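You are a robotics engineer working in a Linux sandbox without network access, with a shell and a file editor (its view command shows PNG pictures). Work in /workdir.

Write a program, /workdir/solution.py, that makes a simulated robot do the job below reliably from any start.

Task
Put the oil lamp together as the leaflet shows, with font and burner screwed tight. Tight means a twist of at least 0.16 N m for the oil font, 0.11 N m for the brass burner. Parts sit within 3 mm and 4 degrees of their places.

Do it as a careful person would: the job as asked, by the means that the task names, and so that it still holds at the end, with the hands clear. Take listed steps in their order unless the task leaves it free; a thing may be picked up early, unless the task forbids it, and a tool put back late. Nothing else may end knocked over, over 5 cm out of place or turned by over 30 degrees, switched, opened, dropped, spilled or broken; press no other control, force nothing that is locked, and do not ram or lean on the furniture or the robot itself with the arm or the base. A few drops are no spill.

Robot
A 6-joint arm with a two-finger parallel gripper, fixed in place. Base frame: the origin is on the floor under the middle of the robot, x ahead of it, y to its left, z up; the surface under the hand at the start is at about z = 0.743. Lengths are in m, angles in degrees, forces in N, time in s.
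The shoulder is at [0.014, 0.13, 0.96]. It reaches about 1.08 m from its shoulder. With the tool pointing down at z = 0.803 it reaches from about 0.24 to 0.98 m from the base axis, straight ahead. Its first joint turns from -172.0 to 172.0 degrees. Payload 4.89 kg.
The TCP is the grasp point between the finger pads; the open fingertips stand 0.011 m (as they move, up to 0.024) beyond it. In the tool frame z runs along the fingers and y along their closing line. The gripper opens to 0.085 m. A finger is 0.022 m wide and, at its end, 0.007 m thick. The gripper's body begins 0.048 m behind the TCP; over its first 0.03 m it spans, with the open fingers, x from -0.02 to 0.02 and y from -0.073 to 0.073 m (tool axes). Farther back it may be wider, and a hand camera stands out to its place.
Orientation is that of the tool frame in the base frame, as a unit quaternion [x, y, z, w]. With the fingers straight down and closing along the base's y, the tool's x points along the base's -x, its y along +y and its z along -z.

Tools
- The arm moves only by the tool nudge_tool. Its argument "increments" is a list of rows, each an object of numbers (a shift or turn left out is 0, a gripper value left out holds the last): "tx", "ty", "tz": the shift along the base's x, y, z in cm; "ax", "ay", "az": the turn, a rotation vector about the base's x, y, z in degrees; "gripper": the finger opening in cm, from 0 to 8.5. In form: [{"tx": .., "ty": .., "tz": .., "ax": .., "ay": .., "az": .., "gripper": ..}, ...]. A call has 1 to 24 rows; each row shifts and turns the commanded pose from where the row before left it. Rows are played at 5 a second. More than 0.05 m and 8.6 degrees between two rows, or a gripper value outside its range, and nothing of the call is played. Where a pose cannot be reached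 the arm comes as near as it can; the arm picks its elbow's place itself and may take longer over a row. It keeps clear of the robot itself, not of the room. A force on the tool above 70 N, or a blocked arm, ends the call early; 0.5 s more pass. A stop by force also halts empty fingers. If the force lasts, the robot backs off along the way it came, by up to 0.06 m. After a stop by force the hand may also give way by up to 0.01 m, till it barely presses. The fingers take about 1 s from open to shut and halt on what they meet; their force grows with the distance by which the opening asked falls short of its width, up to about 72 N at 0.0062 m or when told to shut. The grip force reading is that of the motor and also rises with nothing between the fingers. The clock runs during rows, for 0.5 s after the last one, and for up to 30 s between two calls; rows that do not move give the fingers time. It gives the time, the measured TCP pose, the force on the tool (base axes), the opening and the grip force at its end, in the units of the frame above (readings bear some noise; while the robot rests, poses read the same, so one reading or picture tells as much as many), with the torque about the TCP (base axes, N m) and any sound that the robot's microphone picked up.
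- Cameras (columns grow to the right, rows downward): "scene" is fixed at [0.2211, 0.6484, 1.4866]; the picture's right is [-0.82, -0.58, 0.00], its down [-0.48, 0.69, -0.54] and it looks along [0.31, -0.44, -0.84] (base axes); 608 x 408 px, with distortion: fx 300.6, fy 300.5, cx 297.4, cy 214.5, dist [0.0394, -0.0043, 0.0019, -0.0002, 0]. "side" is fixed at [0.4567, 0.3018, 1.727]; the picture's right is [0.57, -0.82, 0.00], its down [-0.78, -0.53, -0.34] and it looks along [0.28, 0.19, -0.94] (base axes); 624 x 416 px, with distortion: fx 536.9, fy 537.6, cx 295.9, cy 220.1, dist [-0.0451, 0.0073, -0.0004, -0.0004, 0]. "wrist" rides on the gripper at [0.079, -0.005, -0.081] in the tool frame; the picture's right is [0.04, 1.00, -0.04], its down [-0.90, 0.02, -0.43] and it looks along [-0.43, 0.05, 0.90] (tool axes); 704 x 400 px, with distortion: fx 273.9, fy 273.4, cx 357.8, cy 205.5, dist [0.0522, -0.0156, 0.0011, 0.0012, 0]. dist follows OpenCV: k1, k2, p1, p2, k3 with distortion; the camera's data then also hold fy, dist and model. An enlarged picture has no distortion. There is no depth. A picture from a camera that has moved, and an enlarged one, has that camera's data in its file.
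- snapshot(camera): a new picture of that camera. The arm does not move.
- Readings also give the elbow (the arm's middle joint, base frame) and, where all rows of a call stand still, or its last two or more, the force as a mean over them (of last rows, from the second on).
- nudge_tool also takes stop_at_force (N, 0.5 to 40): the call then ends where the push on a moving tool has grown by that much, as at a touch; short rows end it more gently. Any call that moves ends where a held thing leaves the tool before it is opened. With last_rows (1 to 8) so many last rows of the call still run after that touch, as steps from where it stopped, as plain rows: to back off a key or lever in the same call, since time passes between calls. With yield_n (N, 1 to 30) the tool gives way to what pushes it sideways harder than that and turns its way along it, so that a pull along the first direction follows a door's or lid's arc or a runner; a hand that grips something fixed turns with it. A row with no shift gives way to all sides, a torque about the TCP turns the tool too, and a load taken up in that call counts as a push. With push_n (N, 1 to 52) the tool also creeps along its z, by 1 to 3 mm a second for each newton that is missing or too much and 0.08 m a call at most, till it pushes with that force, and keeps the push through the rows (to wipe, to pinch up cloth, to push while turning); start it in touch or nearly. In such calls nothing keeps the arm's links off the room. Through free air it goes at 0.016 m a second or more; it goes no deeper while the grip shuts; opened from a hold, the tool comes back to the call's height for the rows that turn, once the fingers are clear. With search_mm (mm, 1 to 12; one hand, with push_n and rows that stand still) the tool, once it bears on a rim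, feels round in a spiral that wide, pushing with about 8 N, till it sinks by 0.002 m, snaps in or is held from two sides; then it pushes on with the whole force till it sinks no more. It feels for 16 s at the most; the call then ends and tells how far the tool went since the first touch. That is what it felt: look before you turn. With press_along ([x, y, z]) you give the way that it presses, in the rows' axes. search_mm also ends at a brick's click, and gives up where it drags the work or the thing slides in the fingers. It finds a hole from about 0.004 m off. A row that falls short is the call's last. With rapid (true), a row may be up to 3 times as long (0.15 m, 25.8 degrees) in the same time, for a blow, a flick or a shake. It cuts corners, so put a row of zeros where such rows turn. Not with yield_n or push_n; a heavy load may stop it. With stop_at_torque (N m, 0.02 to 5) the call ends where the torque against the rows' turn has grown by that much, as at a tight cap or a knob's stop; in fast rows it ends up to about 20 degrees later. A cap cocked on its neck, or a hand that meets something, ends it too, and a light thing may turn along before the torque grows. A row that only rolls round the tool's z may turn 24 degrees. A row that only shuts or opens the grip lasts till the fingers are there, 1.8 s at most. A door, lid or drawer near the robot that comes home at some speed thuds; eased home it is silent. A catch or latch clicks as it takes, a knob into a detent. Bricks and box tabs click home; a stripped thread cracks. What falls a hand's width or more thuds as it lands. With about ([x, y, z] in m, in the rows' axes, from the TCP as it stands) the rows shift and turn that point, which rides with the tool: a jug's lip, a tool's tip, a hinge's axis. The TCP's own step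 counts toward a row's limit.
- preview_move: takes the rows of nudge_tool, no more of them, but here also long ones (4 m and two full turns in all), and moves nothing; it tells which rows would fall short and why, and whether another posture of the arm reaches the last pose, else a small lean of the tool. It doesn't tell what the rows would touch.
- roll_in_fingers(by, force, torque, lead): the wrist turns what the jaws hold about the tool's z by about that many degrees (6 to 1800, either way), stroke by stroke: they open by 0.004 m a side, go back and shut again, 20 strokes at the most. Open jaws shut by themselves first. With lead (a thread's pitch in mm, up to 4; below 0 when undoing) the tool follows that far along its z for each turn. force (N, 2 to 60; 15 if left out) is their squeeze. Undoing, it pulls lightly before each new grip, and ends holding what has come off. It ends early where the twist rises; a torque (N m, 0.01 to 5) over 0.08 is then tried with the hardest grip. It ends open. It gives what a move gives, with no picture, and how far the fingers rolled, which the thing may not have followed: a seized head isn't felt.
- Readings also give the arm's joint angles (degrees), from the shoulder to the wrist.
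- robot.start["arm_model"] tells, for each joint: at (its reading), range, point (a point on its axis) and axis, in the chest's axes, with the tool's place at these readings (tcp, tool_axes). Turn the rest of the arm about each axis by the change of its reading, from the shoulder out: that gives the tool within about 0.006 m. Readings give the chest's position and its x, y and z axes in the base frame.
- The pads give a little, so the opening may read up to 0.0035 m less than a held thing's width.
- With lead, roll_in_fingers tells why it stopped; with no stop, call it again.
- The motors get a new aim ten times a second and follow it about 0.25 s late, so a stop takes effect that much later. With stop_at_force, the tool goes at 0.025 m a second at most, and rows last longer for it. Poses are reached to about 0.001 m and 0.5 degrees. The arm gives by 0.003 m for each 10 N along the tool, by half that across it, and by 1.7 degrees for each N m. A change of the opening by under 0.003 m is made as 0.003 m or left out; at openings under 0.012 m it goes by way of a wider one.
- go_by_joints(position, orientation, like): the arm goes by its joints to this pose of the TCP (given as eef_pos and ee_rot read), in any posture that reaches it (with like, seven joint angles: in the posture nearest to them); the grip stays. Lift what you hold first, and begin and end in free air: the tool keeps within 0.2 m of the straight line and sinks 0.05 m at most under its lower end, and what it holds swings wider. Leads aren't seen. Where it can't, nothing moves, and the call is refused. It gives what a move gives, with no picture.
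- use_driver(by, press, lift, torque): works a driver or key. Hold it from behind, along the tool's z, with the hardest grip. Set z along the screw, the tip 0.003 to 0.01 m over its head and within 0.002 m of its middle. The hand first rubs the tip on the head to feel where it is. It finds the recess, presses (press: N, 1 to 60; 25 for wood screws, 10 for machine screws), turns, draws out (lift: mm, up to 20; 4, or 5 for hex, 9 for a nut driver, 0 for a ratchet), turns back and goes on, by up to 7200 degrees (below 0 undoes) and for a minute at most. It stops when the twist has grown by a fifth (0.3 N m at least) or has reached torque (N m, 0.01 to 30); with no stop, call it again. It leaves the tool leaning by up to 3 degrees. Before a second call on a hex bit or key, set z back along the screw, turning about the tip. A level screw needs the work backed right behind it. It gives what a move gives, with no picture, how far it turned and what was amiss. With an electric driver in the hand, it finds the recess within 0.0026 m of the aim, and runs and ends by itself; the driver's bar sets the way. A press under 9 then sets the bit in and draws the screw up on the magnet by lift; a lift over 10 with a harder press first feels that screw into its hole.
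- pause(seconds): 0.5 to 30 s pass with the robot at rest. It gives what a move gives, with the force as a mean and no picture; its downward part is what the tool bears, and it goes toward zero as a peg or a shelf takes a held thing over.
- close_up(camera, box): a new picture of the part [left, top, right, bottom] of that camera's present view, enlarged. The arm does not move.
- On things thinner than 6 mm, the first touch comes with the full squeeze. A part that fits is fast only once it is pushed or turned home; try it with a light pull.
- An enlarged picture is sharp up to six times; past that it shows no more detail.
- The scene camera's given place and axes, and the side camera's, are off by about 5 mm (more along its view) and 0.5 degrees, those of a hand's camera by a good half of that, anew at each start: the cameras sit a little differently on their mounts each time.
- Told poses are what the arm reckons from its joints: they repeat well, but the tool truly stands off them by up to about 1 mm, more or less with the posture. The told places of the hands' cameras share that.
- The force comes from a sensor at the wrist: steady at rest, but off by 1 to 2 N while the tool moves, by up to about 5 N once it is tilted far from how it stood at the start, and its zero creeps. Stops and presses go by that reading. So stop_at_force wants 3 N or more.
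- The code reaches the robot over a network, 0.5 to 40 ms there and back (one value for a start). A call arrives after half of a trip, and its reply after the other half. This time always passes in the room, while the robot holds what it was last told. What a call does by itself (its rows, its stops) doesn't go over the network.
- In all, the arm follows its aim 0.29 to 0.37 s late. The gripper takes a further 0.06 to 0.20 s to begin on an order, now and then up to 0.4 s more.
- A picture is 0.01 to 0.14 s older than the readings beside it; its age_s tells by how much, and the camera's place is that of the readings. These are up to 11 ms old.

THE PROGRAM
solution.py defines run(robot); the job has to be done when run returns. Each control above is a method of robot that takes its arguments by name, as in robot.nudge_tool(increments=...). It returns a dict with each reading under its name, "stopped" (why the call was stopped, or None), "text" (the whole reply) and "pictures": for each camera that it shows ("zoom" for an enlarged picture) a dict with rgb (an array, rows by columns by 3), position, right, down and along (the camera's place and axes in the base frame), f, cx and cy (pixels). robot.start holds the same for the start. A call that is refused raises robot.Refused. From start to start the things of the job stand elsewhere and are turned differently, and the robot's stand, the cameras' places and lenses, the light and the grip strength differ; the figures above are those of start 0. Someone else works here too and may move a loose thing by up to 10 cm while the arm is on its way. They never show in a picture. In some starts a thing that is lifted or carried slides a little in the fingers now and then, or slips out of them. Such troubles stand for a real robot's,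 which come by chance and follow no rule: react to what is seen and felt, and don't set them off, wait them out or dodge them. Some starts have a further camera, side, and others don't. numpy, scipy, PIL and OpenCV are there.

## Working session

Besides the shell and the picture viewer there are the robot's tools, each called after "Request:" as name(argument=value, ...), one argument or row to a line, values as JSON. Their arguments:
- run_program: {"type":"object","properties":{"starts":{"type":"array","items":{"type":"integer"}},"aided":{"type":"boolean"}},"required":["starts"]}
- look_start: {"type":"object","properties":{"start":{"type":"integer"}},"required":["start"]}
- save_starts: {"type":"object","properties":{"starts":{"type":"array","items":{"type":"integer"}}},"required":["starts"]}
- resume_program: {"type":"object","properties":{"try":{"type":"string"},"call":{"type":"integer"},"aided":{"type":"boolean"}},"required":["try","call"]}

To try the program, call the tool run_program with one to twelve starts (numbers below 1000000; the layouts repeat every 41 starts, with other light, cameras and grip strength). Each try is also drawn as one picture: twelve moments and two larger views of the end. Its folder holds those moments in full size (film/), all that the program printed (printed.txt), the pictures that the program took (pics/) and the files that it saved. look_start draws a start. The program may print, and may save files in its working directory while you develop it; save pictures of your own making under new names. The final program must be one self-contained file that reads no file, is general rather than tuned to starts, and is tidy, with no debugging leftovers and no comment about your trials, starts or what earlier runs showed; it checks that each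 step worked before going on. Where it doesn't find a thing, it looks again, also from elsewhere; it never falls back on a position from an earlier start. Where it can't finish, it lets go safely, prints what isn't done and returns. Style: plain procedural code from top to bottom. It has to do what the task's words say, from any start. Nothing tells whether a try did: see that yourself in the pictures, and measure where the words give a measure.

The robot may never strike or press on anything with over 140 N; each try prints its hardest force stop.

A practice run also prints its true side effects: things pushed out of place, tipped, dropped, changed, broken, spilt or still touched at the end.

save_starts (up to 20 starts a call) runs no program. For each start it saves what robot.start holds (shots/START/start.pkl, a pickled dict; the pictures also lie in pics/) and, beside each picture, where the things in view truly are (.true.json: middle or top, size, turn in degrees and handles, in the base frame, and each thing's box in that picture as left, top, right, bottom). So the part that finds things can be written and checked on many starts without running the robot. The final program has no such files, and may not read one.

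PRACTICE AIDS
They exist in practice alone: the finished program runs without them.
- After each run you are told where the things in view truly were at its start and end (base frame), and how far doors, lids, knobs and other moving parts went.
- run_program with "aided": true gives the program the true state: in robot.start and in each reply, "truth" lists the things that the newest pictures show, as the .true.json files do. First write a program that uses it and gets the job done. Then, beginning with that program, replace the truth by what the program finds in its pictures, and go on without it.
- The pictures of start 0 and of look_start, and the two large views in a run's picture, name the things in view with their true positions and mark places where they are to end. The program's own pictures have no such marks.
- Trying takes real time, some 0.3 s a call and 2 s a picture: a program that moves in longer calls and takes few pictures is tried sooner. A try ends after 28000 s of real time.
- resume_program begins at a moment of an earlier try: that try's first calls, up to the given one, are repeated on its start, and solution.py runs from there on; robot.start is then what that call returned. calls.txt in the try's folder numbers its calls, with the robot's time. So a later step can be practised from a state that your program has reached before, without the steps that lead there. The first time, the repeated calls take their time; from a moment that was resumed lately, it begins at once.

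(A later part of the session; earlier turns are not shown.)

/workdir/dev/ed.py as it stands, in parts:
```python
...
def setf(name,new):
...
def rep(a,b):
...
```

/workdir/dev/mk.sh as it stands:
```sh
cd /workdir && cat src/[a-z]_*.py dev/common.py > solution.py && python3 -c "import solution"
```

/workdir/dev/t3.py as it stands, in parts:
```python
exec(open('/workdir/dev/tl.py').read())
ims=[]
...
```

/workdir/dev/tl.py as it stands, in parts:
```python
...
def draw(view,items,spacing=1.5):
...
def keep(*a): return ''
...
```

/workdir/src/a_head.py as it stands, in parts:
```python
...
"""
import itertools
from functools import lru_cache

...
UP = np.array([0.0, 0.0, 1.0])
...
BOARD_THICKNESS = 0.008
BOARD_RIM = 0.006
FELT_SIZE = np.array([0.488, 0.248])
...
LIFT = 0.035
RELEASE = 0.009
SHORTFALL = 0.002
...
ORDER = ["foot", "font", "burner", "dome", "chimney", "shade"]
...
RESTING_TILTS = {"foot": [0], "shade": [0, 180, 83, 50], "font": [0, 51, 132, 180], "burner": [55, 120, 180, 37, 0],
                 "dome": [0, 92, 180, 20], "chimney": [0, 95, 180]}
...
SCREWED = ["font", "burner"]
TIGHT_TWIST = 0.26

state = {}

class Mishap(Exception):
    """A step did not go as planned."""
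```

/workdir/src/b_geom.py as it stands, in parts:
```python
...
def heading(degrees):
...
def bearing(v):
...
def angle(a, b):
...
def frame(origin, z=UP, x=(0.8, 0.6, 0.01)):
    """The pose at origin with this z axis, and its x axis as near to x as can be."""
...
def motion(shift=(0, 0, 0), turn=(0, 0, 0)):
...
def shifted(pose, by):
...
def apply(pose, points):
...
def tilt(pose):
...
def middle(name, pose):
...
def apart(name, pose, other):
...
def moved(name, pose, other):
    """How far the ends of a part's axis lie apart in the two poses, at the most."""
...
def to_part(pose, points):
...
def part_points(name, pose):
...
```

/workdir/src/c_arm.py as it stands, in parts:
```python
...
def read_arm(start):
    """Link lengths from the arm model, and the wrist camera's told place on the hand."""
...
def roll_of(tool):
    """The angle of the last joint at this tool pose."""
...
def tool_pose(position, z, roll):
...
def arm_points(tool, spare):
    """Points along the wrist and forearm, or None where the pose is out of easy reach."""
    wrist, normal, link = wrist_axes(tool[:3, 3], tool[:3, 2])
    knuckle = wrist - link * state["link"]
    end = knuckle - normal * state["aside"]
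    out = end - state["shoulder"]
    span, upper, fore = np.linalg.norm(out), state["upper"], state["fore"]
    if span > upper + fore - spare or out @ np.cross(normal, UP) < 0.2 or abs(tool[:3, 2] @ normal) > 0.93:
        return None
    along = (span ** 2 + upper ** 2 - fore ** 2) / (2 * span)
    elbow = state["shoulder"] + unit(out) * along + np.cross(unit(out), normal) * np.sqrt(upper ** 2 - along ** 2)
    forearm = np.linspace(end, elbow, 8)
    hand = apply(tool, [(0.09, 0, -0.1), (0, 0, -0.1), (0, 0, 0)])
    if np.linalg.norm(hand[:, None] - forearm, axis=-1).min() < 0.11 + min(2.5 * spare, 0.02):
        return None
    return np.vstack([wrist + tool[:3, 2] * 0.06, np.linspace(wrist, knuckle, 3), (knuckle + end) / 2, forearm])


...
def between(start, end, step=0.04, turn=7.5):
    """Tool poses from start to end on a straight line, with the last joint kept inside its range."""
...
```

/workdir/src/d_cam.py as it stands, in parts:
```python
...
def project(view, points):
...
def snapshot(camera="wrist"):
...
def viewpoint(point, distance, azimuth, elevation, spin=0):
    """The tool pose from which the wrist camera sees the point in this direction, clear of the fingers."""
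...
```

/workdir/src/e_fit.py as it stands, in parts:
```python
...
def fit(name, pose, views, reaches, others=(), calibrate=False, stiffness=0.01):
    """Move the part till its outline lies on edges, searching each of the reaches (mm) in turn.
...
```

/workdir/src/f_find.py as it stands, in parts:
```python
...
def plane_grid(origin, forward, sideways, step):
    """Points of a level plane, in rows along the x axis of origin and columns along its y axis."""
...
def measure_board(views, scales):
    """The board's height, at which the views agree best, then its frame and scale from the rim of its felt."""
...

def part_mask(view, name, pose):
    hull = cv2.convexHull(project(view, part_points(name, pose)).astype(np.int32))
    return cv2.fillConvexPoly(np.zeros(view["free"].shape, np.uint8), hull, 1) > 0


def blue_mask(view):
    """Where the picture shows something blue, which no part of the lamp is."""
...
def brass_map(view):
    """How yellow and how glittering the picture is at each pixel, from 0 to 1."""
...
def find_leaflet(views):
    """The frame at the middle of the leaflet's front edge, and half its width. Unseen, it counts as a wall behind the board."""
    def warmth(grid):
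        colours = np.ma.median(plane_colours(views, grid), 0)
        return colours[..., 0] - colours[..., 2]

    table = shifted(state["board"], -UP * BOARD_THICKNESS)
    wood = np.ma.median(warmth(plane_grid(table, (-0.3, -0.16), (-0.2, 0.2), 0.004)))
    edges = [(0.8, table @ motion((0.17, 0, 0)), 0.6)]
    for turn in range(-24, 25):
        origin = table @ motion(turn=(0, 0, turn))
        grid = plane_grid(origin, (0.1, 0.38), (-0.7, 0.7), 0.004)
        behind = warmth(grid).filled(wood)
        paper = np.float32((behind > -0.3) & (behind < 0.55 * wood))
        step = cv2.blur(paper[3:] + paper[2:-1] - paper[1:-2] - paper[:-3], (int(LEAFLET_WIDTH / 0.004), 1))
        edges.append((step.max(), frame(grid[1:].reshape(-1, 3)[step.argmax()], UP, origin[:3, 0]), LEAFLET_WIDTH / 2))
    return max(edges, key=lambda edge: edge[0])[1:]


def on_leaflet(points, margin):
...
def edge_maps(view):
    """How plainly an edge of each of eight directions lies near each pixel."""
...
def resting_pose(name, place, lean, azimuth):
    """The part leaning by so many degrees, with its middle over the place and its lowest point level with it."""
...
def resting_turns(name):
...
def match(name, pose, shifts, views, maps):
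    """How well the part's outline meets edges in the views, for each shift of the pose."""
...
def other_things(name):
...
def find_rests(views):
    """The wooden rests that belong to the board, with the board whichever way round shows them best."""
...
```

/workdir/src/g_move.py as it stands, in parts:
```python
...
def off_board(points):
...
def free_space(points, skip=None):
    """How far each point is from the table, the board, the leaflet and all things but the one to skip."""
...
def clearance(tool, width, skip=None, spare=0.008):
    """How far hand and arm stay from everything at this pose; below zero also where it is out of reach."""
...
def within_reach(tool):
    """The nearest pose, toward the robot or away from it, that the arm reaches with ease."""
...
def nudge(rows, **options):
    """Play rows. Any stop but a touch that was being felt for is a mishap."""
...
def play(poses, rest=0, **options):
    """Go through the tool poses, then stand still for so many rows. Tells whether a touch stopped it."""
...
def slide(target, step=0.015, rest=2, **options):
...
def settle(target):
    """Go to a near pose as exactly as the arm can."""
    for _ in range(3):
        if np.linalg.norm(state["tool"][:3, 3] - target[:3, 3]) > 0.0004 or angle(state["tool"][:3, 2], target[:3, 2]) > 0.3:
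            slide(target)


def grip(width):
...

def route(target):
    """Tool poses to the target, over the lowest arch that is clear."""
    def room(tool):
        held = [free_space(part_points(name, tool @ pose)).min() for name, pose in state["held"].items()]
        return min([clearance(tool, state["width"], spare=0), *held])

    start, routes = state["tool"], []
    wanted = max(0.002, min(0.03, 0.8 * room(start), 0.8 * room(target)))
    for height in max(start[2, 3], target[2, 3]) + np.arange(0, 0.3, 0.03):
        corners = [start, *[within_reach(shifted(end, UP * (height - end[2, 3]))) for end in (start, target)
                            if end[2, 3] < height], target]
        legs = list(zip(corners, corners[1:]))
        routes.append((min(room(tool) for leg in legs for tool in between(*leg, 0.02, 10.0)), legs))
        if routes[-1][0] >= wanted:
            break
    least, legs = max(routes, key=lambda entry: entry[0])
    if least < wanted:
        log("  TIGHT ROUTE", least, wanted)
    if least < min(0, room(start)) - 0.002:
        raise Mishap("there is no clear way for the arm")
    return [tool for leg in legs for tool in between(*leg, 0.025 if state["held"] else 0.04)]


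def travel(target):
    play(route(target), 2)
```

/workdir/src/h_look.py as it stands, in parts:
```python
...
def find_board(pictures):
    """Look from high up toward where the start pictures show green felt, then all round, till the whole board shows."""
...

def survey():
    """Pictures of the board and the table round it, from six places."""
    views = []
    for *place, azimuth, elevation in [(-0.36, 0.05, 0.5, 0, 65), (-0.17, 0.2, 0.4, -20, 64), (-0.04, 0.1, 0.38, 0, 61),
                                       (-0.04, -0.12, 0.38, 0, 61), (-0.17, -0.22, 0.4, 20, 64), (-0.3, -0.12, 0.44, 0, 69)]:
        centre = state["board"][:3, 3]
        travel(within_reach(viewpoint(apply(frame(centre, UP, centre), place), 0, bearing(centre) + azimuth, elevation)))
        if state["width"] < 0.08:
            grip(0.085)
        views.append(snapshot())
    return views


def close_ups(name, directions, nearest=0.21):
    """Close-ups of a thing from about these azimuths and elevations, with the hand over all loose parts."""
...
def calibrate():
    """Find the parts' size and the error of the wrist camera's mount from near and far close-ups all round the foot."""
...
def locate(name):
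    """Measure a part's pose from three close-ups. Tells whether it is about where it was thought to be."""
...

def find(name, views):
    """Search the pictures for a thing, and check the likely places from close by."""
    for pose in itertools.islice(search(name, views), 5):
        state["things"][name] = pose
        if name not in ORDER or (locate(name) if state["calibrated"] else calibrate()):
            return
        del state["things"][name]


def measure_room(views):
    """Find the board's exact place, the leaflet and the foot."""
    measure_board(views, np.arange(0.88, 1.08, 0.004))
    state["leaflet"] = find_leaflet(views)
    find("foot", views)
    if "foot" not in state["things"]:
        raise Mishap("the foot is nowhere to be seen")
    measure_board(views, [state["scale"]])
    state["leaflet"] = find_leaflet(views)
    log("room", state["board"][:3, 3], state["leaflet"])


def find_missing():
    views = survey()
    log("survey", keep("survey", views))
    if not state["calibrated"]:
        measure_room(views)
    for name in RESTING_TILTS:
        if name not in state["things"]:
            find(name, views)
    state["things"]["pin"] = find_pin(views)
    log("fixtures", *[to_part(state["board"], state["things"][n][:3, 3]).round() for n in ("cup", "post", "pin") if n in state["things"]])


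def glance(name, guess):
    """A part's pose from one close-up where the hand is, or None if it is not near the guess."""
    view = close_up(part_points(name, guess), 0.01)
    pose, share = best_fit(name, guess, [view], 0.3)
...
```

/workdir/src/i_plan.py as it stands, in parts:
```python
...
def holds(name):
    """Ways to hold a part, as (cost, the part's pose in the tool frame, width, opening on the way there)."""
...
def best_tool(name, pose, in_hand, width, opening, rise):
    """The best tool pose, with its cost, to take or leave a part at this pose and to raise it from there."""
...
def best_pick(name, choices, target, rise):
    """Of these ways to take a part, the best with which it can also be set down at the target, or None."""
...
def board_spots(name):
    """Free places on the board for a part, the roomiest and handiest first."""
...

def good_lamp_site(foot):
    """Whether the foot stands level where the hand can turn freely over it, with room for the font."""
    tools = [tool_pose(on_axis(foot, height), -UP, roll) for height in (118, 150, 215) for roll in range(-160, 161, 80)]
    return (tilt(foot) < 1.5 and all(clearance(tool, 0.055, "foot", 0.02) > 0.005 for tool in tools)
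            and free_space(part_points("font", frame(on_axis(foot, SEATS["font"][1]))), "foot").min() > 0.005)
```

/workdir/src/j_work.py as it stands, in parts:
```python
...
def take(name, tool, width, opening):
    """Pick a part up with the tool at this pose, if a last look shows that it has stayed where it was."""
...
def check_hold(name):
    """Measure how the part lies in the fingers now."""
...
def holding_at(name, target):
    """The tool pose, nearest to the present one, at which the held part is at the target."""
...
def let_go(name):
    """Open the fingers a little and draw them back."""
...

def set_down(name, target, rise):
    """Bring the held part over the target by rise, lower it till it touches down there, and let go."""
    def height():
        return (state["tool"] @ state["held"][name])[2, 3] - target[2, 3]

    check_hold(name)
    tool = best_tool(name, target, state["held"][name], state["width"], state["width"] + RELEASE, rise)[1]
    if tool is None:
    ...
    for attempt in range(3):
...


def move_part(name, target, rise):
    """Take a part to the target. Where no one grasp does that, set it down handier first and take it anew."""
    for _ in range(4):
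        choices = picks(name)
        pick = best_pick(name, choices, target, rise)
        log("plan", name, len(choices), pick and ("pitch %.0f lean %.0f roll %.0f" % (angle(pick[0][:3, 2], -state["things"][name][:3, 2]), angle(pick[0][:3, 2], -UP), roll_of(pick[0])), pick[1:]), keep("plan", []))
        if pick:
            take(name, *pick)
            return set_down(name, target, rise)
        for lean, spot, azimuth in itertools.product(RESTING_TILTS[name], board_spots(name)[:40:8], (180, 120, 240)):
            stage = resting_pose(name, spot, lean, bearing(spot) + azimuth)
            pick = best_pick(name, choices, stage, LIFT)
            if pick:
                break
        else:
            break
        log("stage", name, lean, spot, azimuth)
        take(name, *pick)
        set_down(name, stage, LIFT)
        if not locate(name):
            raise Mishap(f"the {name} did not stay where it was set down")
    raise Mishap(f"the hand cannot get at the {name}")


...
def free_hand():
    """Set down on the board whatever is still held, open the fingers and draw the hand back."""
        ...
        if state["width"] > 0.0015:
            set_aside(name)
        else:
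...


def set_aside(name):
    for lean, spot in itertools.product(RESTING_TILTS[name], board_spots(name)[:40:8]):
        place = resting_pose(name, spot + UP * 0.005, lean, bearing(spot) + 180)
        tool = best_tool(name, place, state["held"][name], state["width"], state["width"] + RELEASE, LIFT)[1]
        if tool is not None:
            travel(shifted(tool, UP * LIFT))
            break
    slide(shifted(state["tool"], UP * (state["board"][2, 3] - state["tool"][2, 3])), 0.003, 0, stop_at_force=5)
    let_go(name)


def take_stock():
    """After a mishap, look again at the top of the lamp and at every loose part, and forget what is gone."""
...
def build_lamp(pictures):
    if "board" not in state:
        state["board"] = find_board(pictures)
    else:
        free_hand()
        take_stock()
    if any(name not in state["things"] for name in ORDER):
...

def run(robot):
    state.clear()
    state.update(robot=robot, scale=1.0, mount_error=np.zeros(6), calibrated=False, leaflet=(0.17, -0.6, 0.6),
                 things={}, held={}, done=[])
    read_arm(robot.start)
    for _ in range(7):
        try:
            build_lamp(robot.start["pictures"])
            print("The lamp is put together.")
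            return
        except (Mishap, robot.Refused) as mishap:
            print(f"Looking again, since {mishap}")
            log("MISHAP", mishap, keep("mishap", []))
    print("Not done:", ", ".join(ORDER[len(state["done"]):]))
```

```bash
cd /workdir && (python3 /tmp/a.py chimney '016_start*' > /tmp/1.txt &  python3 /tmp/a.py dome '016_start*' > /tmp/2.txt; wait); cat /tmp/1.txt /tmp/2.txt | cut -c5-150
```

```text
start11:k001 5s | 0.26 0.46 t0 a78 d2 | 0.26 0.46 t0 a87 d2 | 0.26 0.46 t0 a81 d2 | 0.13 0.19 t93 a143 d142 | 0.12 0.19 t95 a148 d139
start11:k028 5s | 0.25 0.46 t0 a68 d2 | 0.25 0.46 t0 a67 d2 | 0.25 0.46 t0 a66 d2 | 0.13 0.19 t96 a142 d146 | 0.13 0.19 t90 a149 d138
start13:k001 5s | 0.17 0.35 t0 a72 d3 | 0.16 0.24 t87 a132 d454 | 0.13 0.23 t98 a-58 d434 | 0.12 0.21 t98 a120 d456 | 0.12 0.16 t94 a138 d444
start20:k001 4s | 0.27 0.45 t96 a33 d2 | 0.27 0.45 t96 a33 d2 | 0.13 0.21 t86 a-144 d163 | 0.12 0.21 t83 a-147 d167 | 0.11 0.19 t91 a-51 d465
start20:k038 12s | 0.29 0.46 t89 a-66 d2 | 0.29 0.45 t89 a-66 d2 | 0.29 0.46 t89 a-66 d2 | 0.29 0.46 t89 a-67 d2 | 0.15 0.23 t93 a126 d570
start26:k001 5s | 0.20 0.31 t96 a34 d2 | 0.20 0.31 t96 a34 d2 | 0.13 0.19 t102 a118 d447 | 0.10 0.15 t2 a158 d477 | 0.09 0.12 t95 a-48 d406
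start28:k001 5s | 0.21 0.35 t1 a128 d2 | 0.21 0.35 t0 a-96 d2 | 0.12 0.19 t97 a-24 d330 | 0.10 0.18 t179 a-23 d122 | 0.08 0.18 t93 a139 d346
start28:k023 5s | 0.21 0.35 t0 a131 d2 | 0.21 0.35 t1 a119 d2 | 0.11 0.18 t96 a-23 d339 | 0.10 0.17 t179 a-32 d123 | 0.09 0.18 t94 a142 d339
start28:k034 5s | 0.21 0.34 t1 a130 d2 | 0.21 0.34 t0 a-176 d1 | 0.11 0.18 t101 a-18 d335 | 0.11 0.18 t90 a34 d120 | 0.09 0.17 t92 a139 d344
start3:k001 4s | 0.18 0.36 t1 a148 d2 | 0.13 0.17 t177 a-40 d272 | 0.12 0.23 t90 a121 d142 | 0.12 0.13 t1 a-177 d245 | 0.11 0.21 t94 a-61 d106
start37:k001 12s | 0.17 0.18 t93 a142 d183 | 0.16 0.19 t101 a141 d183 | 0.15 0.23 t97 a-41 d167 | 0.14 0.17 t101 a-40 d166 | 0.13 0.23 t1 a54 d3
start37:k024 13s | 0.18 0.26 t92 a140 d179 | 0.17 0.23 t96 a140 d186 | 0.15 0.23 t101 a148 d187 | 0.15 0.25 t94 a-43 d163 | 0.15 0.24 t96 a143 d16
start37:k037 12s | 0.15 0.20 t98 a-41 d165 | 0.15 0.20 t97 a139 d164 | 0.14 0.23 t94 a-43 d163 | 0.14 0.20 t99 a140 d189 | 0.14 0.20 t92 a141 d182
start4:k001 4s | 0.16 0.30 t1 a137 d1 | 0.12 0.19 t92 a155 d189 | 0.11 0.17 t98 a-37 d210 | 0.11 0.15 t93 a142 d495 | 0.09 0.23 t94 a-28 d518
start5:k001 4s | 0.21 0.39 t1 a74 d4 | 0.13 0.22 t88 a137 d143 | 0.13 0.20 t98 a136 d148 | 0.12 0.24 t99 a139 d582 | 0.12 0.22 t95 a-45 d117
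start6:k001 4s | 0.19 0.33 t0 a-24 d3 | 0.10 0.21 t89 a-57 d733 | 0.09 0.20 t5 a111 d705 | 0.08 0.11 t3 a-22 d60
start7:k001 4s | 0.21 0.32 t0 a11 d2 | 0.13 0.27 t94 a122 d432 | 0.13 0.29 t177 a136 d403 | 0.13 0.31 t178 a-48 d384 | 0.12 0.33 t95 a121 d398
start7:k035 4s | 0.21 0.33 t0 a49 d1 | 0.13 0.25 t97 a-52 d450 | 0.13 0.30 t178 a-46 d384 | 0.12 0.27 t93 a122 d433 | 0.12 0.28 t175 a132 d402
start8:k001 5s | 0.19 0.31 t1 a52 d2 | 0.19 0.30 t0 a1 d2 | 0.11 0.15 t9 a-20 d123 | 0.09 0.15 t173 a152 d173 | 0.07 0.18 t3 a169 d95
start11:k001 3s | 0.32 0.44 t11 a39 d182 | 0.32 0.44 t11 a29 d181 | 0.31 0.44 t11 a36 d181 | 0.31 0.51 t14 a-135 d5 | 0.31 0.44 t12 a31 d182
start11:k028 3s | 0.32 0.42 t9 a11 d182 | 0.31 0.42 t9 a22 d182 | 0.31 0.43 t11 a19 d182 | 0.31 0.44 t10 a29 d182 | 0.29 0.47 t15 a-137 d5
start13:k001 3s | 0.42 0.58 t8 a7 d2 | 0.41 0.58 t10 a113 d2 | 0.41 0.59 t10 a127 d2 | 0.36 0.52 t18 a-147 d4 | 0.30 0.51 t9 a-5 d96
start20:k001 3s | 0.37 0.50 t14 a104 d3 | 0.35 0.54 t14 a-171 d4 | 0.35 0.53 t15 a-174 d4 | 0.35 0.53 t16 a-177 d4 | 0.31 0.51 t11 a14 d213
start26:k001 3s | 0.41 0.49 t7 a77 d2 | 0.39 0.48 t9 a-136 d4 | 0.39 0.49 t6 a-63 d3 | 0.38 0.50 t8 a-50 d3 | 0.34 0.46 t6 a-69 d81
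start28:k001 3s | 0.31 0.65 t28 a34 d3 | 0.31 0.65 t28 a29 d3 | 0.31 0.65 t28 a29 d3 | 0.30 0.64 t28 a27 d3 | 0.25 0.52 t6 a-15 d73
start28:k023 3s | 0.31 0.66 t28 a34 d3 | 0.31 0.66 t28 a32 d4 | 0.31 0.66 t28 a32 d4 | 0.31 0.67 t28 a33 d4 | 0.26 0.50 t7 a-24 d73
start28:k034 3s | 0.32 0.65 t28 a31 d3 | 0.31 0.65 t28 a29 d3 | 0.31 0.65 t28 a30 d3 | 0.31 0.64 t28 a29 d3 | 0.26 0.51 t6 a-7 d73
start3:k001 3s | 0.32 0.46 t2 a166 d151 | 0.31 0.46 t3 a157 d151 | 0.31 0.46 t3 a154 d151 | 0.30 0.52 t18 a51 d6 | 0.29 0.51 t18 a61 d6
start37:k001 3s | 0.27 0.38 t14 a104 d5 | 0.24 0.39 t21 a71 d7 | 0.22 0.38 t22 a78 d7 | 0.21 0.40 t20 a-130 d7 | 0.04 0.18 t88 a-57 d175
start37:k024 3s | 0.29 0.39 t12 a108 d4 | 0.25 0.37 t2 a63 d59 | 0.24 0.34 t23 a50 d7 | 0.23 0.36 t24 a70 d8 | 0.20 0.38 t26 a-135 d8
start37:k037 8s | 0.26 0.36 t20 a49 d7 | 0.24 0.85 t85 a-139 d545 | 0.23 0.38 t23 a78 d7 | 0.23 0.83 t95 a41 d545 | 0.22 0.37 t2 a-4 d59
start4:k001 3s | 0.39 0.54 t24 a-132 d2 | 0.39 0.54 t26 a-127 d2 | 0.39 0.54 t26 a-130 d2 | 0.39 0.54 t26 a-131 d2 | 0.26 0.31 t11 a-155 d210
start5:k001 3s | 0.37 0.58 t10 a78 d3 | 0.37 0.58 t9 a81 d3 | 0.36 0.58 t10 a71 d3 | 0.35 0.57 t9 a52 d2 | 0.31 0.48 t5 a65 d181
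start6:k001 3s | 0.31 0.53 t32 a-31 d5 | 0.31 0.48 t7 a12 d210 | 0.30 0.48 t4 a-57 d208 | 0.30 0.53 t32 a-23 d5 | 0.30 0.49 t3 a-40 d209
start7:k001 3s | 0.36 0.51 t11 a103 d3 | 0.36 0.51 t11 a103 d3 | 0.32 0.49 t14 a165 d3 | 0.30 0.49 t21 a-157 d6 | 0.10 0.34 t87 a127 d108
start7:k035 3s | 0.36 0.48 t12 a107 d3 | 0.36 0.48 t12 a107 d3 | 0.30 0.48 t23 a-147 d6 | 0.30 0.48 t23 a-147 d6 | 0.08 0.39 t85 a131 d109
start8:k001 3s | 0.41 0.54 t8 a73 d2 | 0.38 0.54 t8 a-30 d3 | 0.35 0.51 t21 a-135 d5 | 0.34 0.54 t6 a-40 d79 | 0.34 0.51 t21 a-131 d5
```

```bash
cd /workdir && cat > /tmp/e.py <<'E'
exec(open('/workdir/dev/ed.py').read())
setf('search','''
def search_maps(name, view):
    """The signs of a part in a picture, and the pixels that neither known things nor the board's rim explain."""
    corners = [[1, 1, 0], [1, -1, 0], [-1, -1, 0], [-1, 1, 0]] * np.append(FELT_SIZE[::-1] / 2 + BOARD_RIM, 0) * state["scale"]
    taken = cv2.polylines(np.uint8(~view["free"]), [np.int32(project(view, apply(state["board"], corners)))], True, 1, 7)
    for other, pose in other_things(name):
        if other not in ("chimney", "post"):
            cv2.fillConvexPoly(taken, cv2.convexHull(np.int32(project(view, part_points(other, pose)))), 1)
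    free = cv2.dilate(taken, np.ones((3, 3))) == 0
    signs = edge_maps(view) + (0.25 * brass_map(view) if name == "burner" else 0)
    return signs * (free & ~blue_mask(view)), free


def search(name, views):
    """Yields likely poses of a loose part anywhere round the board, trying the likeliest places first."""
    maps = [search_maps(name, view) for view in views]
    shifts = plane_grid(frame((0, 0, 0), UP, state["board"][:3, 0]), (-0.03, 0.031), (-0.03, 0.031), 0.003).reshape(-1, 3)
    tiles = plane_grid(shifted(state["board"], -UP * 0.002), (-0.42, 0.31), (-0.42, 0.43), 0.06).reshape(-1, 3)
    tiles = tiles[~on_leaflet(tiles, -0.02)]
    tiles[off_board(tiles) > 0.02, 2] -= 0.006

    def best_in(tile, turn):
        pose = resting_pose(name, tile, *turn)
        scores = match(name, pose, shifts, views, maps) * ~on_leaflet(tile + shifts, 0.015)
        return scores.max(), shifted(pose, shifts[scores.argmax()])

    def variety(tile):
        levels = []
        for view, (signs, free) in zip(views, maps):
            column, line = project(view, tile + UP * 0.02 + shifts * 1.6).astype(int).clip(0, np.array(free.shape)[::-1] - 1).T
            if free[line, column].mean() > 0.3:
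                levels.append(np.sort(np.maximum(signs[:, line, column] - 0.15, 0).mean(1))[2])
        return np.median(levels) if levels else 0

    promise = np.array([(best_in(tile, (0, 0))[0], variety(tile)) for tile in tiles])
    tiles = tiles[list(dict.fromkeys(np.argsort(-promise, axis=0).ravel()))]
    found = []
    for batch, least in (tiles[:6], 0.37), (tiles[6:30], 0.32), (tiles[30:], 0.18):
        kept = []
        for _, pose in sorted((best_in(tile, turn) for tile in batch for turn in resting_turns(name)), key=lambda hit: -hit[0]):
            if len(kept) < 10 and sum(apart(name, pose, other) < 0.03 for other in kept) < (7 if name == "burner" else 4):
                kept.append(pose)
        for pose, share in (fit(name, pose, views, (6, 5, 4, 3, 2, 2), other_things(name), stiffness=0.05) for pose in kept):
            if lies_low(name, pose):
                found.append((match(name, pose, np.zeros((1, 3)), views, maps)[0] + 0.3 * min(share, 0.4), pose))
        found.sort(key=lambda hit: -hit[0])
        while found and found[0][0] > least * (0.62 if name == "chimney" else 1):
            log("  candidate", name, round(found[0][0], 2), middle(name, found[0][1]), round(tilt(found[0][1])), least)
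            yield found[0][1]
            found = [hit for hit in found if moved(name, hit[1], found[0][1]) > 0.008]
''')
setf('part_mask','')
setf('rests','''
def lies_low(name, pose):
    """Whether the part's lowest point is about at the height of the table or of the board."""
    return -BOARD_THICKNESS - 0.006 < part_points(name, pose)[:, 2].min() - state["board"][2, 3] < 0.006
''')
rep('''    """The frame at the middle of the leaflet's front edge, and half its width. Unseen, it counts as a wall behind the board."""''',
'''    """The frame at the middle of the leaflet's front edge, and half its width."""''')
rep('''edges = [(0.8, table @ motion((0.17, 0, 0)), 0.6)]''','''edges = [(0.8, *state["leaflet"])]''')
setf('survey','''
def survey():
    """Pictures of the board and the table round it from six places, which are other ones each time."""
    centre, views = state["board"][:3, 3], []
    ahead = bearing(centre) + next(state["survey_turns"])
    for *place, azimuth, elevation in [(-0.36, 0.05, 0.5, 0, 65), (-0.17, 0.2, 0.4, -20, 64), (-0.04, 0.1, 0.38, 0, 61),
                                       (-0.04, -0.12, 0.38, 0, 61), (-0.17, -0.22, 0.4, 20, 64), (-0.3, -0.12, 0.44, 0, 69)]:
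        tool = within_reach(viewpoint(apply(frame(centre, UP, heading(ahead)), place), 0, ahead + azimuth, elevation))
        travel(tool if clearance(tool, 0.085) > 0.02 else within_reach(shifted(tool, UP * 0.07)))
        if state["width"] < 0.08:
            grip(0.085)
        views.append(snapshot())
    return views
''')
setf('find','''
def find(name, views):
    """Search the pictures for a part, and check the likely places from close by."""
    for pose in itertools.islice(search(name, views), 5):
        state["things"][name] = pose
        if locate(name) if state["calibrated"] else calibrate():
            return
        del state["things"][name]
''')
setf('measure_room','''
def measure_room(views, scales):
    measure_board(views, scales)
    state["leaflet"] = find_leaflet(views)
    state["things"].update(find_rests(views))
    log("room", state["board"][:3, 3], bearing(state["board"][:3, 0]), state["leaflet"][0][:3, 3], state["leaflet"][1])
''')
setf('find_missing','''
def find_missing():
    """Look over the table for all parts whose place is not known. The foot comes first, as the gauge for the camera."""
    views = survey()
    log("survey", keep("survey", views))
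    if not state["calibrated"]:
        measure_room(views, np.arange(0.88, 1.08, 0.004))
        find("foot", views)
        if "foot" not in state["things"]:
            raise Mishap("the foot is nowhere to be seen")
    measure_room(views, [state["scale"]])
    for name in RESTING_TILTS:
        if name not in state["things"]:
            find(name, views)
''')
setf('route','''
def route(target):
    """Tool poses to the target over the lowest clear arch, if need be with the hand upright on the way; or None."""
    def room(tool):
        held = [free_space(part_points(name, tool @ pose)).min() for name, pose in state["held"].items()]
        return min([clearance(tool, state["width"], spare=0), *held])

    start, routes = state["tool"], []
    wanted = max(0.002, min(0.03, 0.8 * room(start), 0.8 * room(target)))
    for upright, height in itertools.product((False, True), max(start[2, 3], target[2, 3]) + np.arange(0, 0.3, 0.03)):
        tops = [within_reach(shifted(end, UP * (height - end[2, 3]))) if end[2, 3] < height else end for end in (start, target)]
        if upright:
            tops[1:1] = [within_reach(tool_pose(top[:3, 3], -UP, roll_of(top))) for top in tops]
        legs = [(a, b) for a, b in zip([start, *tops], [*tops, target]) if a is not b]
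        routes.append((min(room(tool) for leg in legs for tool in between(*leg, 0.02, 10.0)), legs))
        if routes[-1][0] >= wanted:
            break
    least, legs = max(routes, key=lambda entry: entry[0])
    if least < wanted:
        log("  TIGHT ROUTE", least, wanted)
    if least < min(0, room(start)) - 0.002:
        return None
    return [tool for leg in legs for tool in between(*leg, 0.025 if state["held"] else 0.04)]
''')
setf('travel','''
def travel(target):
    poses = route(target)
    if poses is None:
        raise Mishap("there is no clear way for the arm")
    play(poses, 2)
''')
rep('''abs(tool[:3, 2] @ normal) > 0.93:''','''abs(tool[:3, 2] @ normal) > 0.94 - 5 * spare:''')
setf('picks','''
def picks(name, pose):
    """All ways to take a part that lies at this pose, as (cost, tool pose, hold), best first."""
    found = []
    for cost, *hold in holds(name):
        more, tool = best_tool(name, pose, *hold, LIFT)
        if tool is not None:
            found.append((cost + more, tool, hold))
    return sorted(found, key=lambda pick: pick[0])
''')
rep('''def good_lamp_site(foot):''','''def stopovers(name):
    """Poses in which a part can be left on the board for a while, the safest first."""
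    spots = board_spots(name)[:40:8]
    return [resting_pose(name, spot, lean, bearing(spot) + azimuth) for lean in RESTING_TILTS[name] for spot in spots
            for azimuth in ((135, 225, 180, 45, 315) if lean % 180 else (0,))]


def good_lamp_site(foot):''')
setf('move_part','''
def move_part(name, target, rise):
    """Take a part to the target. Where no one grasp does that, set it down handier first and take it anew."""
    for _ in range(4):
        choices = picks(name, state["things"][name])
        pick = best_pick(name, choices, target, rise)
        log("plan", name, len(choices), pick and ("pitch %.0f lean %.0f roll %.0f" % (angle(pick[0][:3, 2], -state["things"][name][:3, 2]), angle(pick[0][:3, 2], -UP), roll_of(pick[0])), pick[1:]), keep("plan", []))
        if pick:
            take(name, *pick)
            return set_down(name, target, rise, SHORTFALL)
        for stopover in stopovers(name):
            pick = best_pick(name, choices, stopover, LIFT)
            if pick and best_pick(name, picks(name, stopover), target, rise):
                break
        else:
            break
        log("stage", name, round(tilt(stopover)), middle(name, stopover), round(bearing(stopover[:3, 2])))
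        take(name, *pick)
        set_down(name, stopover, LIFT, 4 * SHORTFALL)
        if not locate(name):
            raise Mishap(f"the {name} did not stay where it was set down")
    raise Mishap(f"the hand cannot get at the {name}")
''')
setf('set_down','''
def set_down(name, target, rise, slack):
    """Bring the held part over the target by rise, lower it till it touches down within slack of there, and let go."""
    def miss():
        return (state["tool"] @ state["held"][name] - target)[:3, 3]

    check_hold(name)
    tool = best_tool(name, target, state["held"][name], state["width"], state["width"] + RELEASE, rise)[1]
    if tool is None:
        raise Mishap(f"the {name} cannot be set down as it is held")
    travel(shifted(tool, UP * rise))
    for _ in range(3):
        check_hold(name)
        settle(holding_at(name, shifted(target, UP * miss()[2])))
        if not slide(holding_at(name, shifted(target, UP * min(miss()[2], 0.012))), 0.005, 0, stop_at_force=5):
            slide(holding_at(name, shifted(target, -UP * 0.01)), 0.001, 0, stop_at_force=5)
        if miss()[2] > slack:
            check_hold(name)
        log("down", name, _, "%.4f" % miss()[2], miss()[:2])
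        if miss()[2] > slack and np.hypot(*miss()[:2]) < 0.002:
            nudge([{}] * 5, push_n=6, search_mm=3, press_along=[0, 0, -1])
        if miss()[2] <= slack:
            if name == "dome":
                slide(shifted(state["tool"], UP * 0.001))
            return let_go(name)
        slide(shifted(state["tool"], UP * 0.005))
    raise Mishap(f"the {name} does not go down to its place")
''')
setf('set_aside','''
def set_aside(name):
    """Lower the held part at a free place, or else where it is, till it touches down, and let go."""
    for stopover in stopovers(name):
        over = shifted(stopover, UP * 0.005)
        tool = best_tool(name, over, state["held"][name], state["width"], state["width"] + RELEASE, LIFT)[1]
        if tool is not None and route(shifted(tool, UP * LIFT)):
            travel(shifted(tool, UP * LIFT))
            break
    slide(shifted(state["tool"], UP * (state["board"][2, 3] - state["tool"][2, 3])), 0.003, 0, stop_at_force=5)
    let_go(name)
''')
rep('''        state["board"] = find_board(pictures)
''','''        state["board"] = find_board(pictures)
        # Till the leaflet is seen, it counts as a wall all along the back of the board.
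        state["leaflet"] = state["board"] @ motion((0.17, 0, -BOARD_THICKNESS)), 0.6
''')
setf('run','''
def run(robot):
    state.clear()
    state.update(robot=robot, scale=1.0, mount_error=np.zeros(6), calibrated=False, things={}, held={}, done=[],
                 surveys=0)
    read_arm(robot.start)
    for _ in range(ATTEMPTS):
        try:
            build_lamp(robot.start["pictures"])
            print("The lamp is put together.")
            return
        except (Mishap, robot.Refused) as mishap:
            print(f"Stopped, since {mishap}")
            log("MISHAP", mishap, keep("mishap", []))
    with contextlib.suppress(Mishap, robot.Refused):
        if "board" in state:
            free_hand()
    print("Not done:", ", ".join(ORDER[len(state["done"]):]))
''')
rep('import itertools\n','import contextlib\nimport itertools\n')
rep('TIGHT_TWIST = 0.26\n','TIGHT_TWIST = 0.26\nATTEMPTS = 10\n')
rep('''    ahead = bearing(centre) + next(state["survey_turns"])
''','''    ahead = bearing(centre) + (0, 8, -8, 20, -20)[state["surveys"] % 5]
    state["surveys"] += 1
''')
rep('> 0.0004 or angle','> 0.0006 or angle')
E
python3 /tmp/e.py; sh dev/mk.sh; cat > /tmp/a.py <<'E'
exec(open('/workdir/dev/tl.py').read())
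L=[]
log=lambda *a:L.append(a)
for r,views in surveys(sys.argv[1]):
    state['leaflet']=None,None; state['leaflet']=find_leaflet(views); all_things=dict(state['things']); print(r,end=' ')
    for name in sys.argv[2:]:
        true=all_things.get(name)
        if true is not None and not lies_low(name,true): continue
        before=list(RESTING_TILTS)[:list(RESTING_TILTS).index(name)]
        state['things']={k:v for k,v in all_things.items() if k!=name and (k in before or not r.endswith('k001'))}|find_rests(views)
        t=time.time()
        for i,p in enumerate(itertools.islice(search(name,views),5)):
            if true is None or moved(name,p,true)<.009: break
        else: i='FAIL'
        print('|',name,i,L[-1][2],'%.0fs'%(time.time()-t),*([L[-1][3],L[-1][4]] if true is None else []),end=' ')
    print(flush=True)
E
(python3 /tmp/a.py '015_start*' burner dome chimney > /tmp/1.txt &  python3 /tmp/a.py '016_start*' burner dome chimney > /tmp/2.txt; wait); cat /tmp/1.txt /tmp/2.txt
```

```text
015_start0:k001 | burner 0 0.56 9s | dome 0 0.5 3s | chimney 0 0.28 5s 
015_start1:k001 | burner 0 0.6 8s | dome 0 0.55 3s | chimney 0 0.29 5s 
015_start1:k016 | burner 0 0.59 8s | dome 0 0.55 3s | chimney 0 0.29 5s 
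015_start1:k026 | burner 0 0.59 8s | dome 0 0.55 3s | chimney 0 0.23 5s 
015_start11:k001 | burner 0 0.53 10s | dome 0 0.43 3s | chimney 0 0.37 5s 
015_start11:k059 | burner 0 0.52 10s | dome 0 0.45 3s | chimney 0 0.36 5s 
015_start2:k001 | burner 0 0.58 9s | dome 0 0.55 3s | chimney 0 0.42 5s 
015_start21:k001 | burner 0 0.56 10s | dome 0 0.53 3s | chimney FAIL 0.22 11s 
015_start26:k001 | burner 0 0.56 9s | dome 0 0.53 3s | chimney FAIL 0.18 55s 
015_start3:k001 | burner 0 0.55 9s | dome 1 0.4 3s | chimney 0 0.31 4s [0.5237 0.4739 0.8097] 1 
015_start3:k031 | chimney 0 0.31 4s [0.5236 0.474  0.8097] 1 
015_start3:k040 | chimney 0 0.31 4s [0.5237 0.4738 0.8097] 1 
015_start4:k001 | burner 0 0.57 9s | dome 0 0.5 3s | chimney 0 0.25 4s 
015_start4:k019 | burner 0 0.57 9s | dome 0 0.51 2s | chimney 0 0.24 4s 
015_start4:k040 | dome 0 0.55 2s | chimney 0 0.24 4s 
015_start5:k001 | burner 0 0.53 9s | dome 0 0.48 2s | chimney 0 0.39 4s 
015_start9:k001 | burner 0 0.46 9s | dome 0 0.53 3s | chimney 0 0.31 4s 
016_start11:k001 | burner 0 0.53 9s | dome 1 0.42 3s | chimney 0 0.38 5s 
016_start11:k028 | burner 0 0.52 9s | dome 1 0.41 3s | chimney 0 0.38 5s 
016_start13:k001 | burner 0 0.54 8s | dome 0 0.54 3s | chimney 0 0.33 4s 
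016_start20:k001 | burner 0 0.56 9s | dome 0 0.45 3s | chimney 0 0.39 4s 
016_start20:k038 | chimney 0 0.43 61s 
016_start26:k001 | burner 0 0.56 9s | dome 0 0.53 3s | chimney 0 0.29 4s 
016_start28:k001 | burner 0 0.34 34s [0.7958 0.3509 0.7682] 59 | dome 0 0.39 3s | chimney 0 0.34 5s 
016_start28:k023 | burner 0 0.34 34s [0.7961 0.3508 0.7679] 59 | dome 1 0.4 3s | chimney 0 0.33 4s 
016_start28:k034 | burner 0 0.35 33s [0.7959 0.3508 0.7683] 59 | dome 0 0.4 3s | chimney 0 0.33 4s 
016_start3:k001 | burner 0 0.55 9s | dome 1 0.39 2s | chimney 0 0.32 4s 
016_start3:k037 
016_start37:k001 | burner 0 0.56 9s | dome 0 0.4 2s | chimney 0 0.2 11s 
016_start37:k024 | burner 0 0.54 8s | dome 1 0.37 2s | chimney 0 0.2 48s 
016_start37:k037 | burner 0 0.35 27s [0.5645 0.4992 0.7748] 115 | dome 0 0.4 2s | chimney 1 0.19 48s 
016_start4:k001 | burner 0 0.56 7s | dome 0 0.51 2s | chimney 0 0.24 3s 
016_start5:k001 | burner 0 0.52 7s | dome 0 0.48 2s | chimney 0 0.38 4s 
016_start6:k001 | burner 0 0.52 7s | dome 1 0.42 2s | chimney 0 0.3 4s 
016_start7:k001 | burner 0 0.5 10s | dome 0 0.48 3s | chimney 0 0.31 4s 
016_start7:k035 | burner 0 0.48 9s | dome 0 0.48 2s | chimney 0 0.31 4s 
016_start8:k001 | burner 0 0.5 9s | dome 0 0.53 2s | chimney 0 0.29 4s 
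```

```bash
cd /workdir && cat > /tmp/b.py <<'E'
exec(open('/workdir/dev/tl.py').read())
ims=[]
for pat in '015_start21','015_start26':
  for r,views in surveys(pat):
    state['leaflet']=None,None; state['leaflet']=find_leaflet(views); state['things'].update(find_rests(views)); true=state['things'].pop('chimney')
    print(r,middle('chimney',true),tilt(true),to_part(state['board'],middle('chimney',true)),on_leaflet(middle('chimney',true),0.015))
    for p in itertools.islice(search('chimney',views),3): print(moved('chimney',p,true))
    for v in views[1],views[3],views[4]: ims.append(draw(v,[('chimney',true)],4.0))
tile(ims,'/tmp/o.png',3,560)
E
python3 /tmp/b.py
```

```text
015_start21:k001 [0.3468 0.3102 0.7702] 94.89954802985355 [-269.8479   11.8803   16.5784] False
  candidate chimney 0.24 [ 0.5464 -0.079   0.773 ] 102 0.37
0.515901413533161
  candidate chimney 0.24 [ 0.4757 -0.012   0.7664] 96 0.37
0.3870609368716168
  candidate chimney 0.24 [ 0.5464 -0.079   0.773 ] 102 0.32
0.5159014135335992
015_start26:k001 [0.9501 0.2464 0.754 ] 95.03507925635013 [ 219.8935 -467.1557   15.1102] False
  candidate chimney 0.29 [0.8191 0.5275 0.7524] 96 0.37
0.32687016085652715
  candidate chimney 0.2 [0.0448 0.4965 0.752 ] 93 0.32
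0.9675497164260399
  candidate chimney 0.21 [0.5379 0.7613 0.7522] 95 0.18
0.6934230595055229
```

View /tmp/o.png

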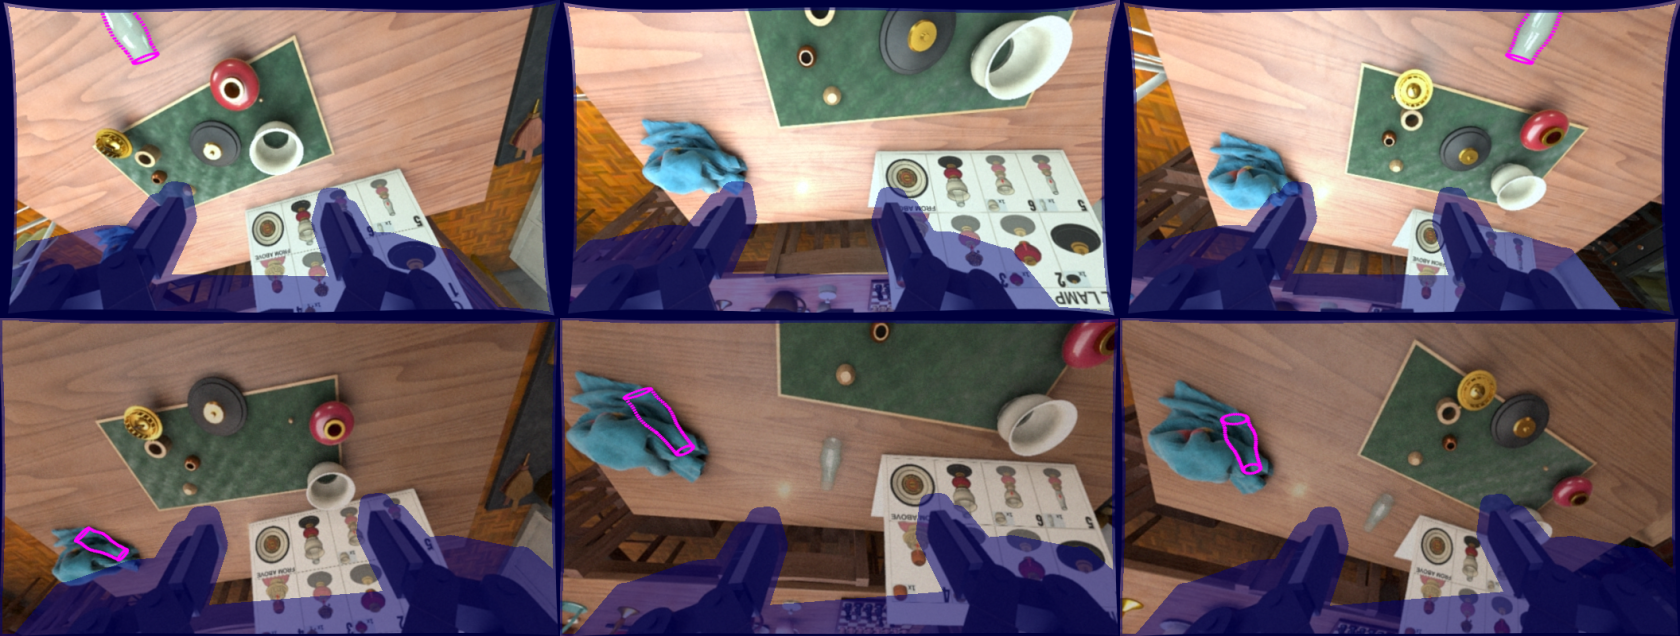

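```bash
cd /workdir && grep -B3 MISHAP runs/015_start26/log.txt | cut -c1-260 | head -8; cat > /tmp/e.py <<'E'
exec(open('/workdir/dev/ed.py').read())
rep('''    found = []
    for batch, least in (tiles[:6], 0.37), (tiles[6:30], 0.32), (tiles[30:], 0.18):
''','''    found, tried = [], []
    for batch, least, quota in (tiles[:6], 0.37, 2), (tiles[6:30], 0.33, 3), (tiles[30:], 0.2, 6):
''')
rep('''        found.sort(key=lambda hit: -hit[0])
        while found and found[0][0] > least * (0.62 if name == "chimney" else 1):
            log("  candidate", name, round(found[0][0], 2), middle(name, found[0][1]), round(tilt(found[0][1])), least)
            yield found[0][1]
            found = [hit for hit in found if moved(name, hit[1], found[0][1]) > 0.008]
''','''        for score, pose in sorted(found, key=lambda hit: -hit[0]):
            plain = score > least * (0.7 if name == "chimney" else 1)
            if plain and len(tried) < quota and all(moved(name, pose, other) > 0.008 for other in tried):
                log("  candidate", name, round(score, 2), middle(name, pose), round(tilt(pose)), least)
                tried.append(pose)
                yield pose
''')
rep('itertools.islice(search(name, views), 5)','search(name, views)')
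E
python3 /tmp/e.py; (python3 /tmp/a.py '015_start21' chimney; python3 /tmp/a.py '015_start*' foot shade font ) > /tmp/1.txt &  python3 /tmp/a.py '016_start*' foot shade font > /tmp/2.txt; wait; cat /tmp/1.txt /tmp/2.txt
```

```text
  candidate chimney 0.22 [0.9501 0.2464 0.754 ] 95 0.27
    19 {} t132 c51 p[0.9162 0.2668 0.9191] F[ 0.2  1.2 -0.1] T[-0.17  0.05 -0.02] w0.0852 g0.0 j6 36.5 
  TIGHT ROUTE -1.0 0.03
MISHAP there is no clear way for the arm k006
--
locate dome 0.78 [0.5863 0.4324 0.7509] tilt 0.0 moved 0.0003 3 k010
    19 {} t186 c60 p[0.9172 0.2669 0.9196] F[-0.1  1.1  0. ] T[-0.15 -0.01 -0.01] w0.0852 g0.1 j6 36.3 
  TIGHT ROUTE -1.0 0.03
015_start21:k001 | chimney 2 0.35 55s 
015_start0:k001 | foot 0 0.5 6s | shade 0 0.51 9s | font 0 0.56 6s 
015_start1:k001 | foot 0 0.47 5s | shade 0 0.54 9s | font 0 0.54 5s 
015_start1:k016 | foot 0 0.46 5s | shade 0 0.55 8s | font 0 0.55 5s 
015_start1:k026 | foot 0 0.46 6s | shade 0 0.55 9s | font 0 0.55 6s 
015_start11:k001 | foot 0 0.48 6s | shade 0 0.55 9s | font 0 0.52 6s 
015_start11:k059 | foot 0 0.44 6s | shade 0 0.54 10s 
015_start2:k001 | foot 0 0.47 6s | shade 0 0.53 8s | font 0 0.55 5s 
015_start21:k001 | foot 0 0.49 6s | shade 0 0.54 9s | font 0 0.54 5s 
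015_start26:k001 | foot 0 0.45 5s | shade 0 0.48 8s | font 0 0.54 5s 
015_start3:k001 | foot 0 0.52 6s | shade 0 0.53 9s | font 0 0.54 6s 
015_start3:k031 | foot 0 0.49 6s | shade 0 0.53 9s 
015_start3:k040 | foot 0 0.49 6s | shade 0 0.53 9s 
015_start4:k001 | foot 0 0.48 5s | shade 0 0.54 8s | font 0 0.54 6s 
015_start4:k019 | foot 0 0.48 6s | shade 0 0.54 9s | font 0 0.54 5s 
015_start4:k040 | foot 0 0.46 6s | shade 0 0.54 9s 
015_start5:k001 | foot 0 0.5 5s | shade 0 0.45 8s | font 0 0.55 5s 
015_start9:k001 | foot 0 0.47 5s | shade 0 0.51 8s | font 0 0.5 5s 
016_start11:k001 | foot 0 0.48 5s | shade 0 0.55 8s | font 0 0.54 5s 
016_start11:k028 | foot 0 0.46 5s | shade 0 0.54 8s 
016_start13:k001 | foot 0 0.51 5s | shade 0 0.51 8s | font 0 0.53 6s 
016_start20:k001 | foot 0 0.51 5s | shade 0 0.53 9s | font 1 0.54 6s 
016_start20:k038 | foot 0 0.47 6s | shade 0 0.53 9s 
016_start26:k001 | foot 0 0.44 5s | shade 0 0.48 9s | font 0 0.54 5s 
016_start28:k001 | foot 0 0.46 5s | shade 0 0.49 9s | font 0 0.52 6s 
016_start28:k023 | foot 0 0.42 6s | shade 0 0.48 10s 
016_start28:k034 | foot 0 0.43 6s | shade 0 0.47 10s 
016_start3:k001 | foot 0 0.52 6s | shade 0 0.53 9s | font 0 0.54 6s 
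016_start3:k037 | foot 0 0.49 6s | shade 0 0.55 10s 
016_start37:k001 | foot 0 0.47 6s | shade 0 0.53 8s | font 0 0.54 6s 
016_start37:k024 | foot 0 0.44 6s | shade 0 0.54 8s 
016_start37:k037 | foot 0 0.44 6s | shade 0 0.54 9s 
016_start4:k001 | foot 0 0.48 5s | shade 0 0.54 8s | font 0 0.54 5s 
016_start5:k001 | foot 0 0.5 5s | shade 0 0.45 8s | font 0 0.55 5s 
016_start6:k001 | foot 0 0.47 5s | shade 0 0.5 8s | font 0 0.53 6s 
016_start7:k001 | foot 0 0.48 6s | shade 0 0.51 8s | font 0 0.54 6s 
016_start7:k035 | foot 0 0.47 6s | shade 0 0.52 9s 
016_start8:k001 | foot 0 0.49 5s | shade 0 0.55 8s | font 0 0.54 6s 
```

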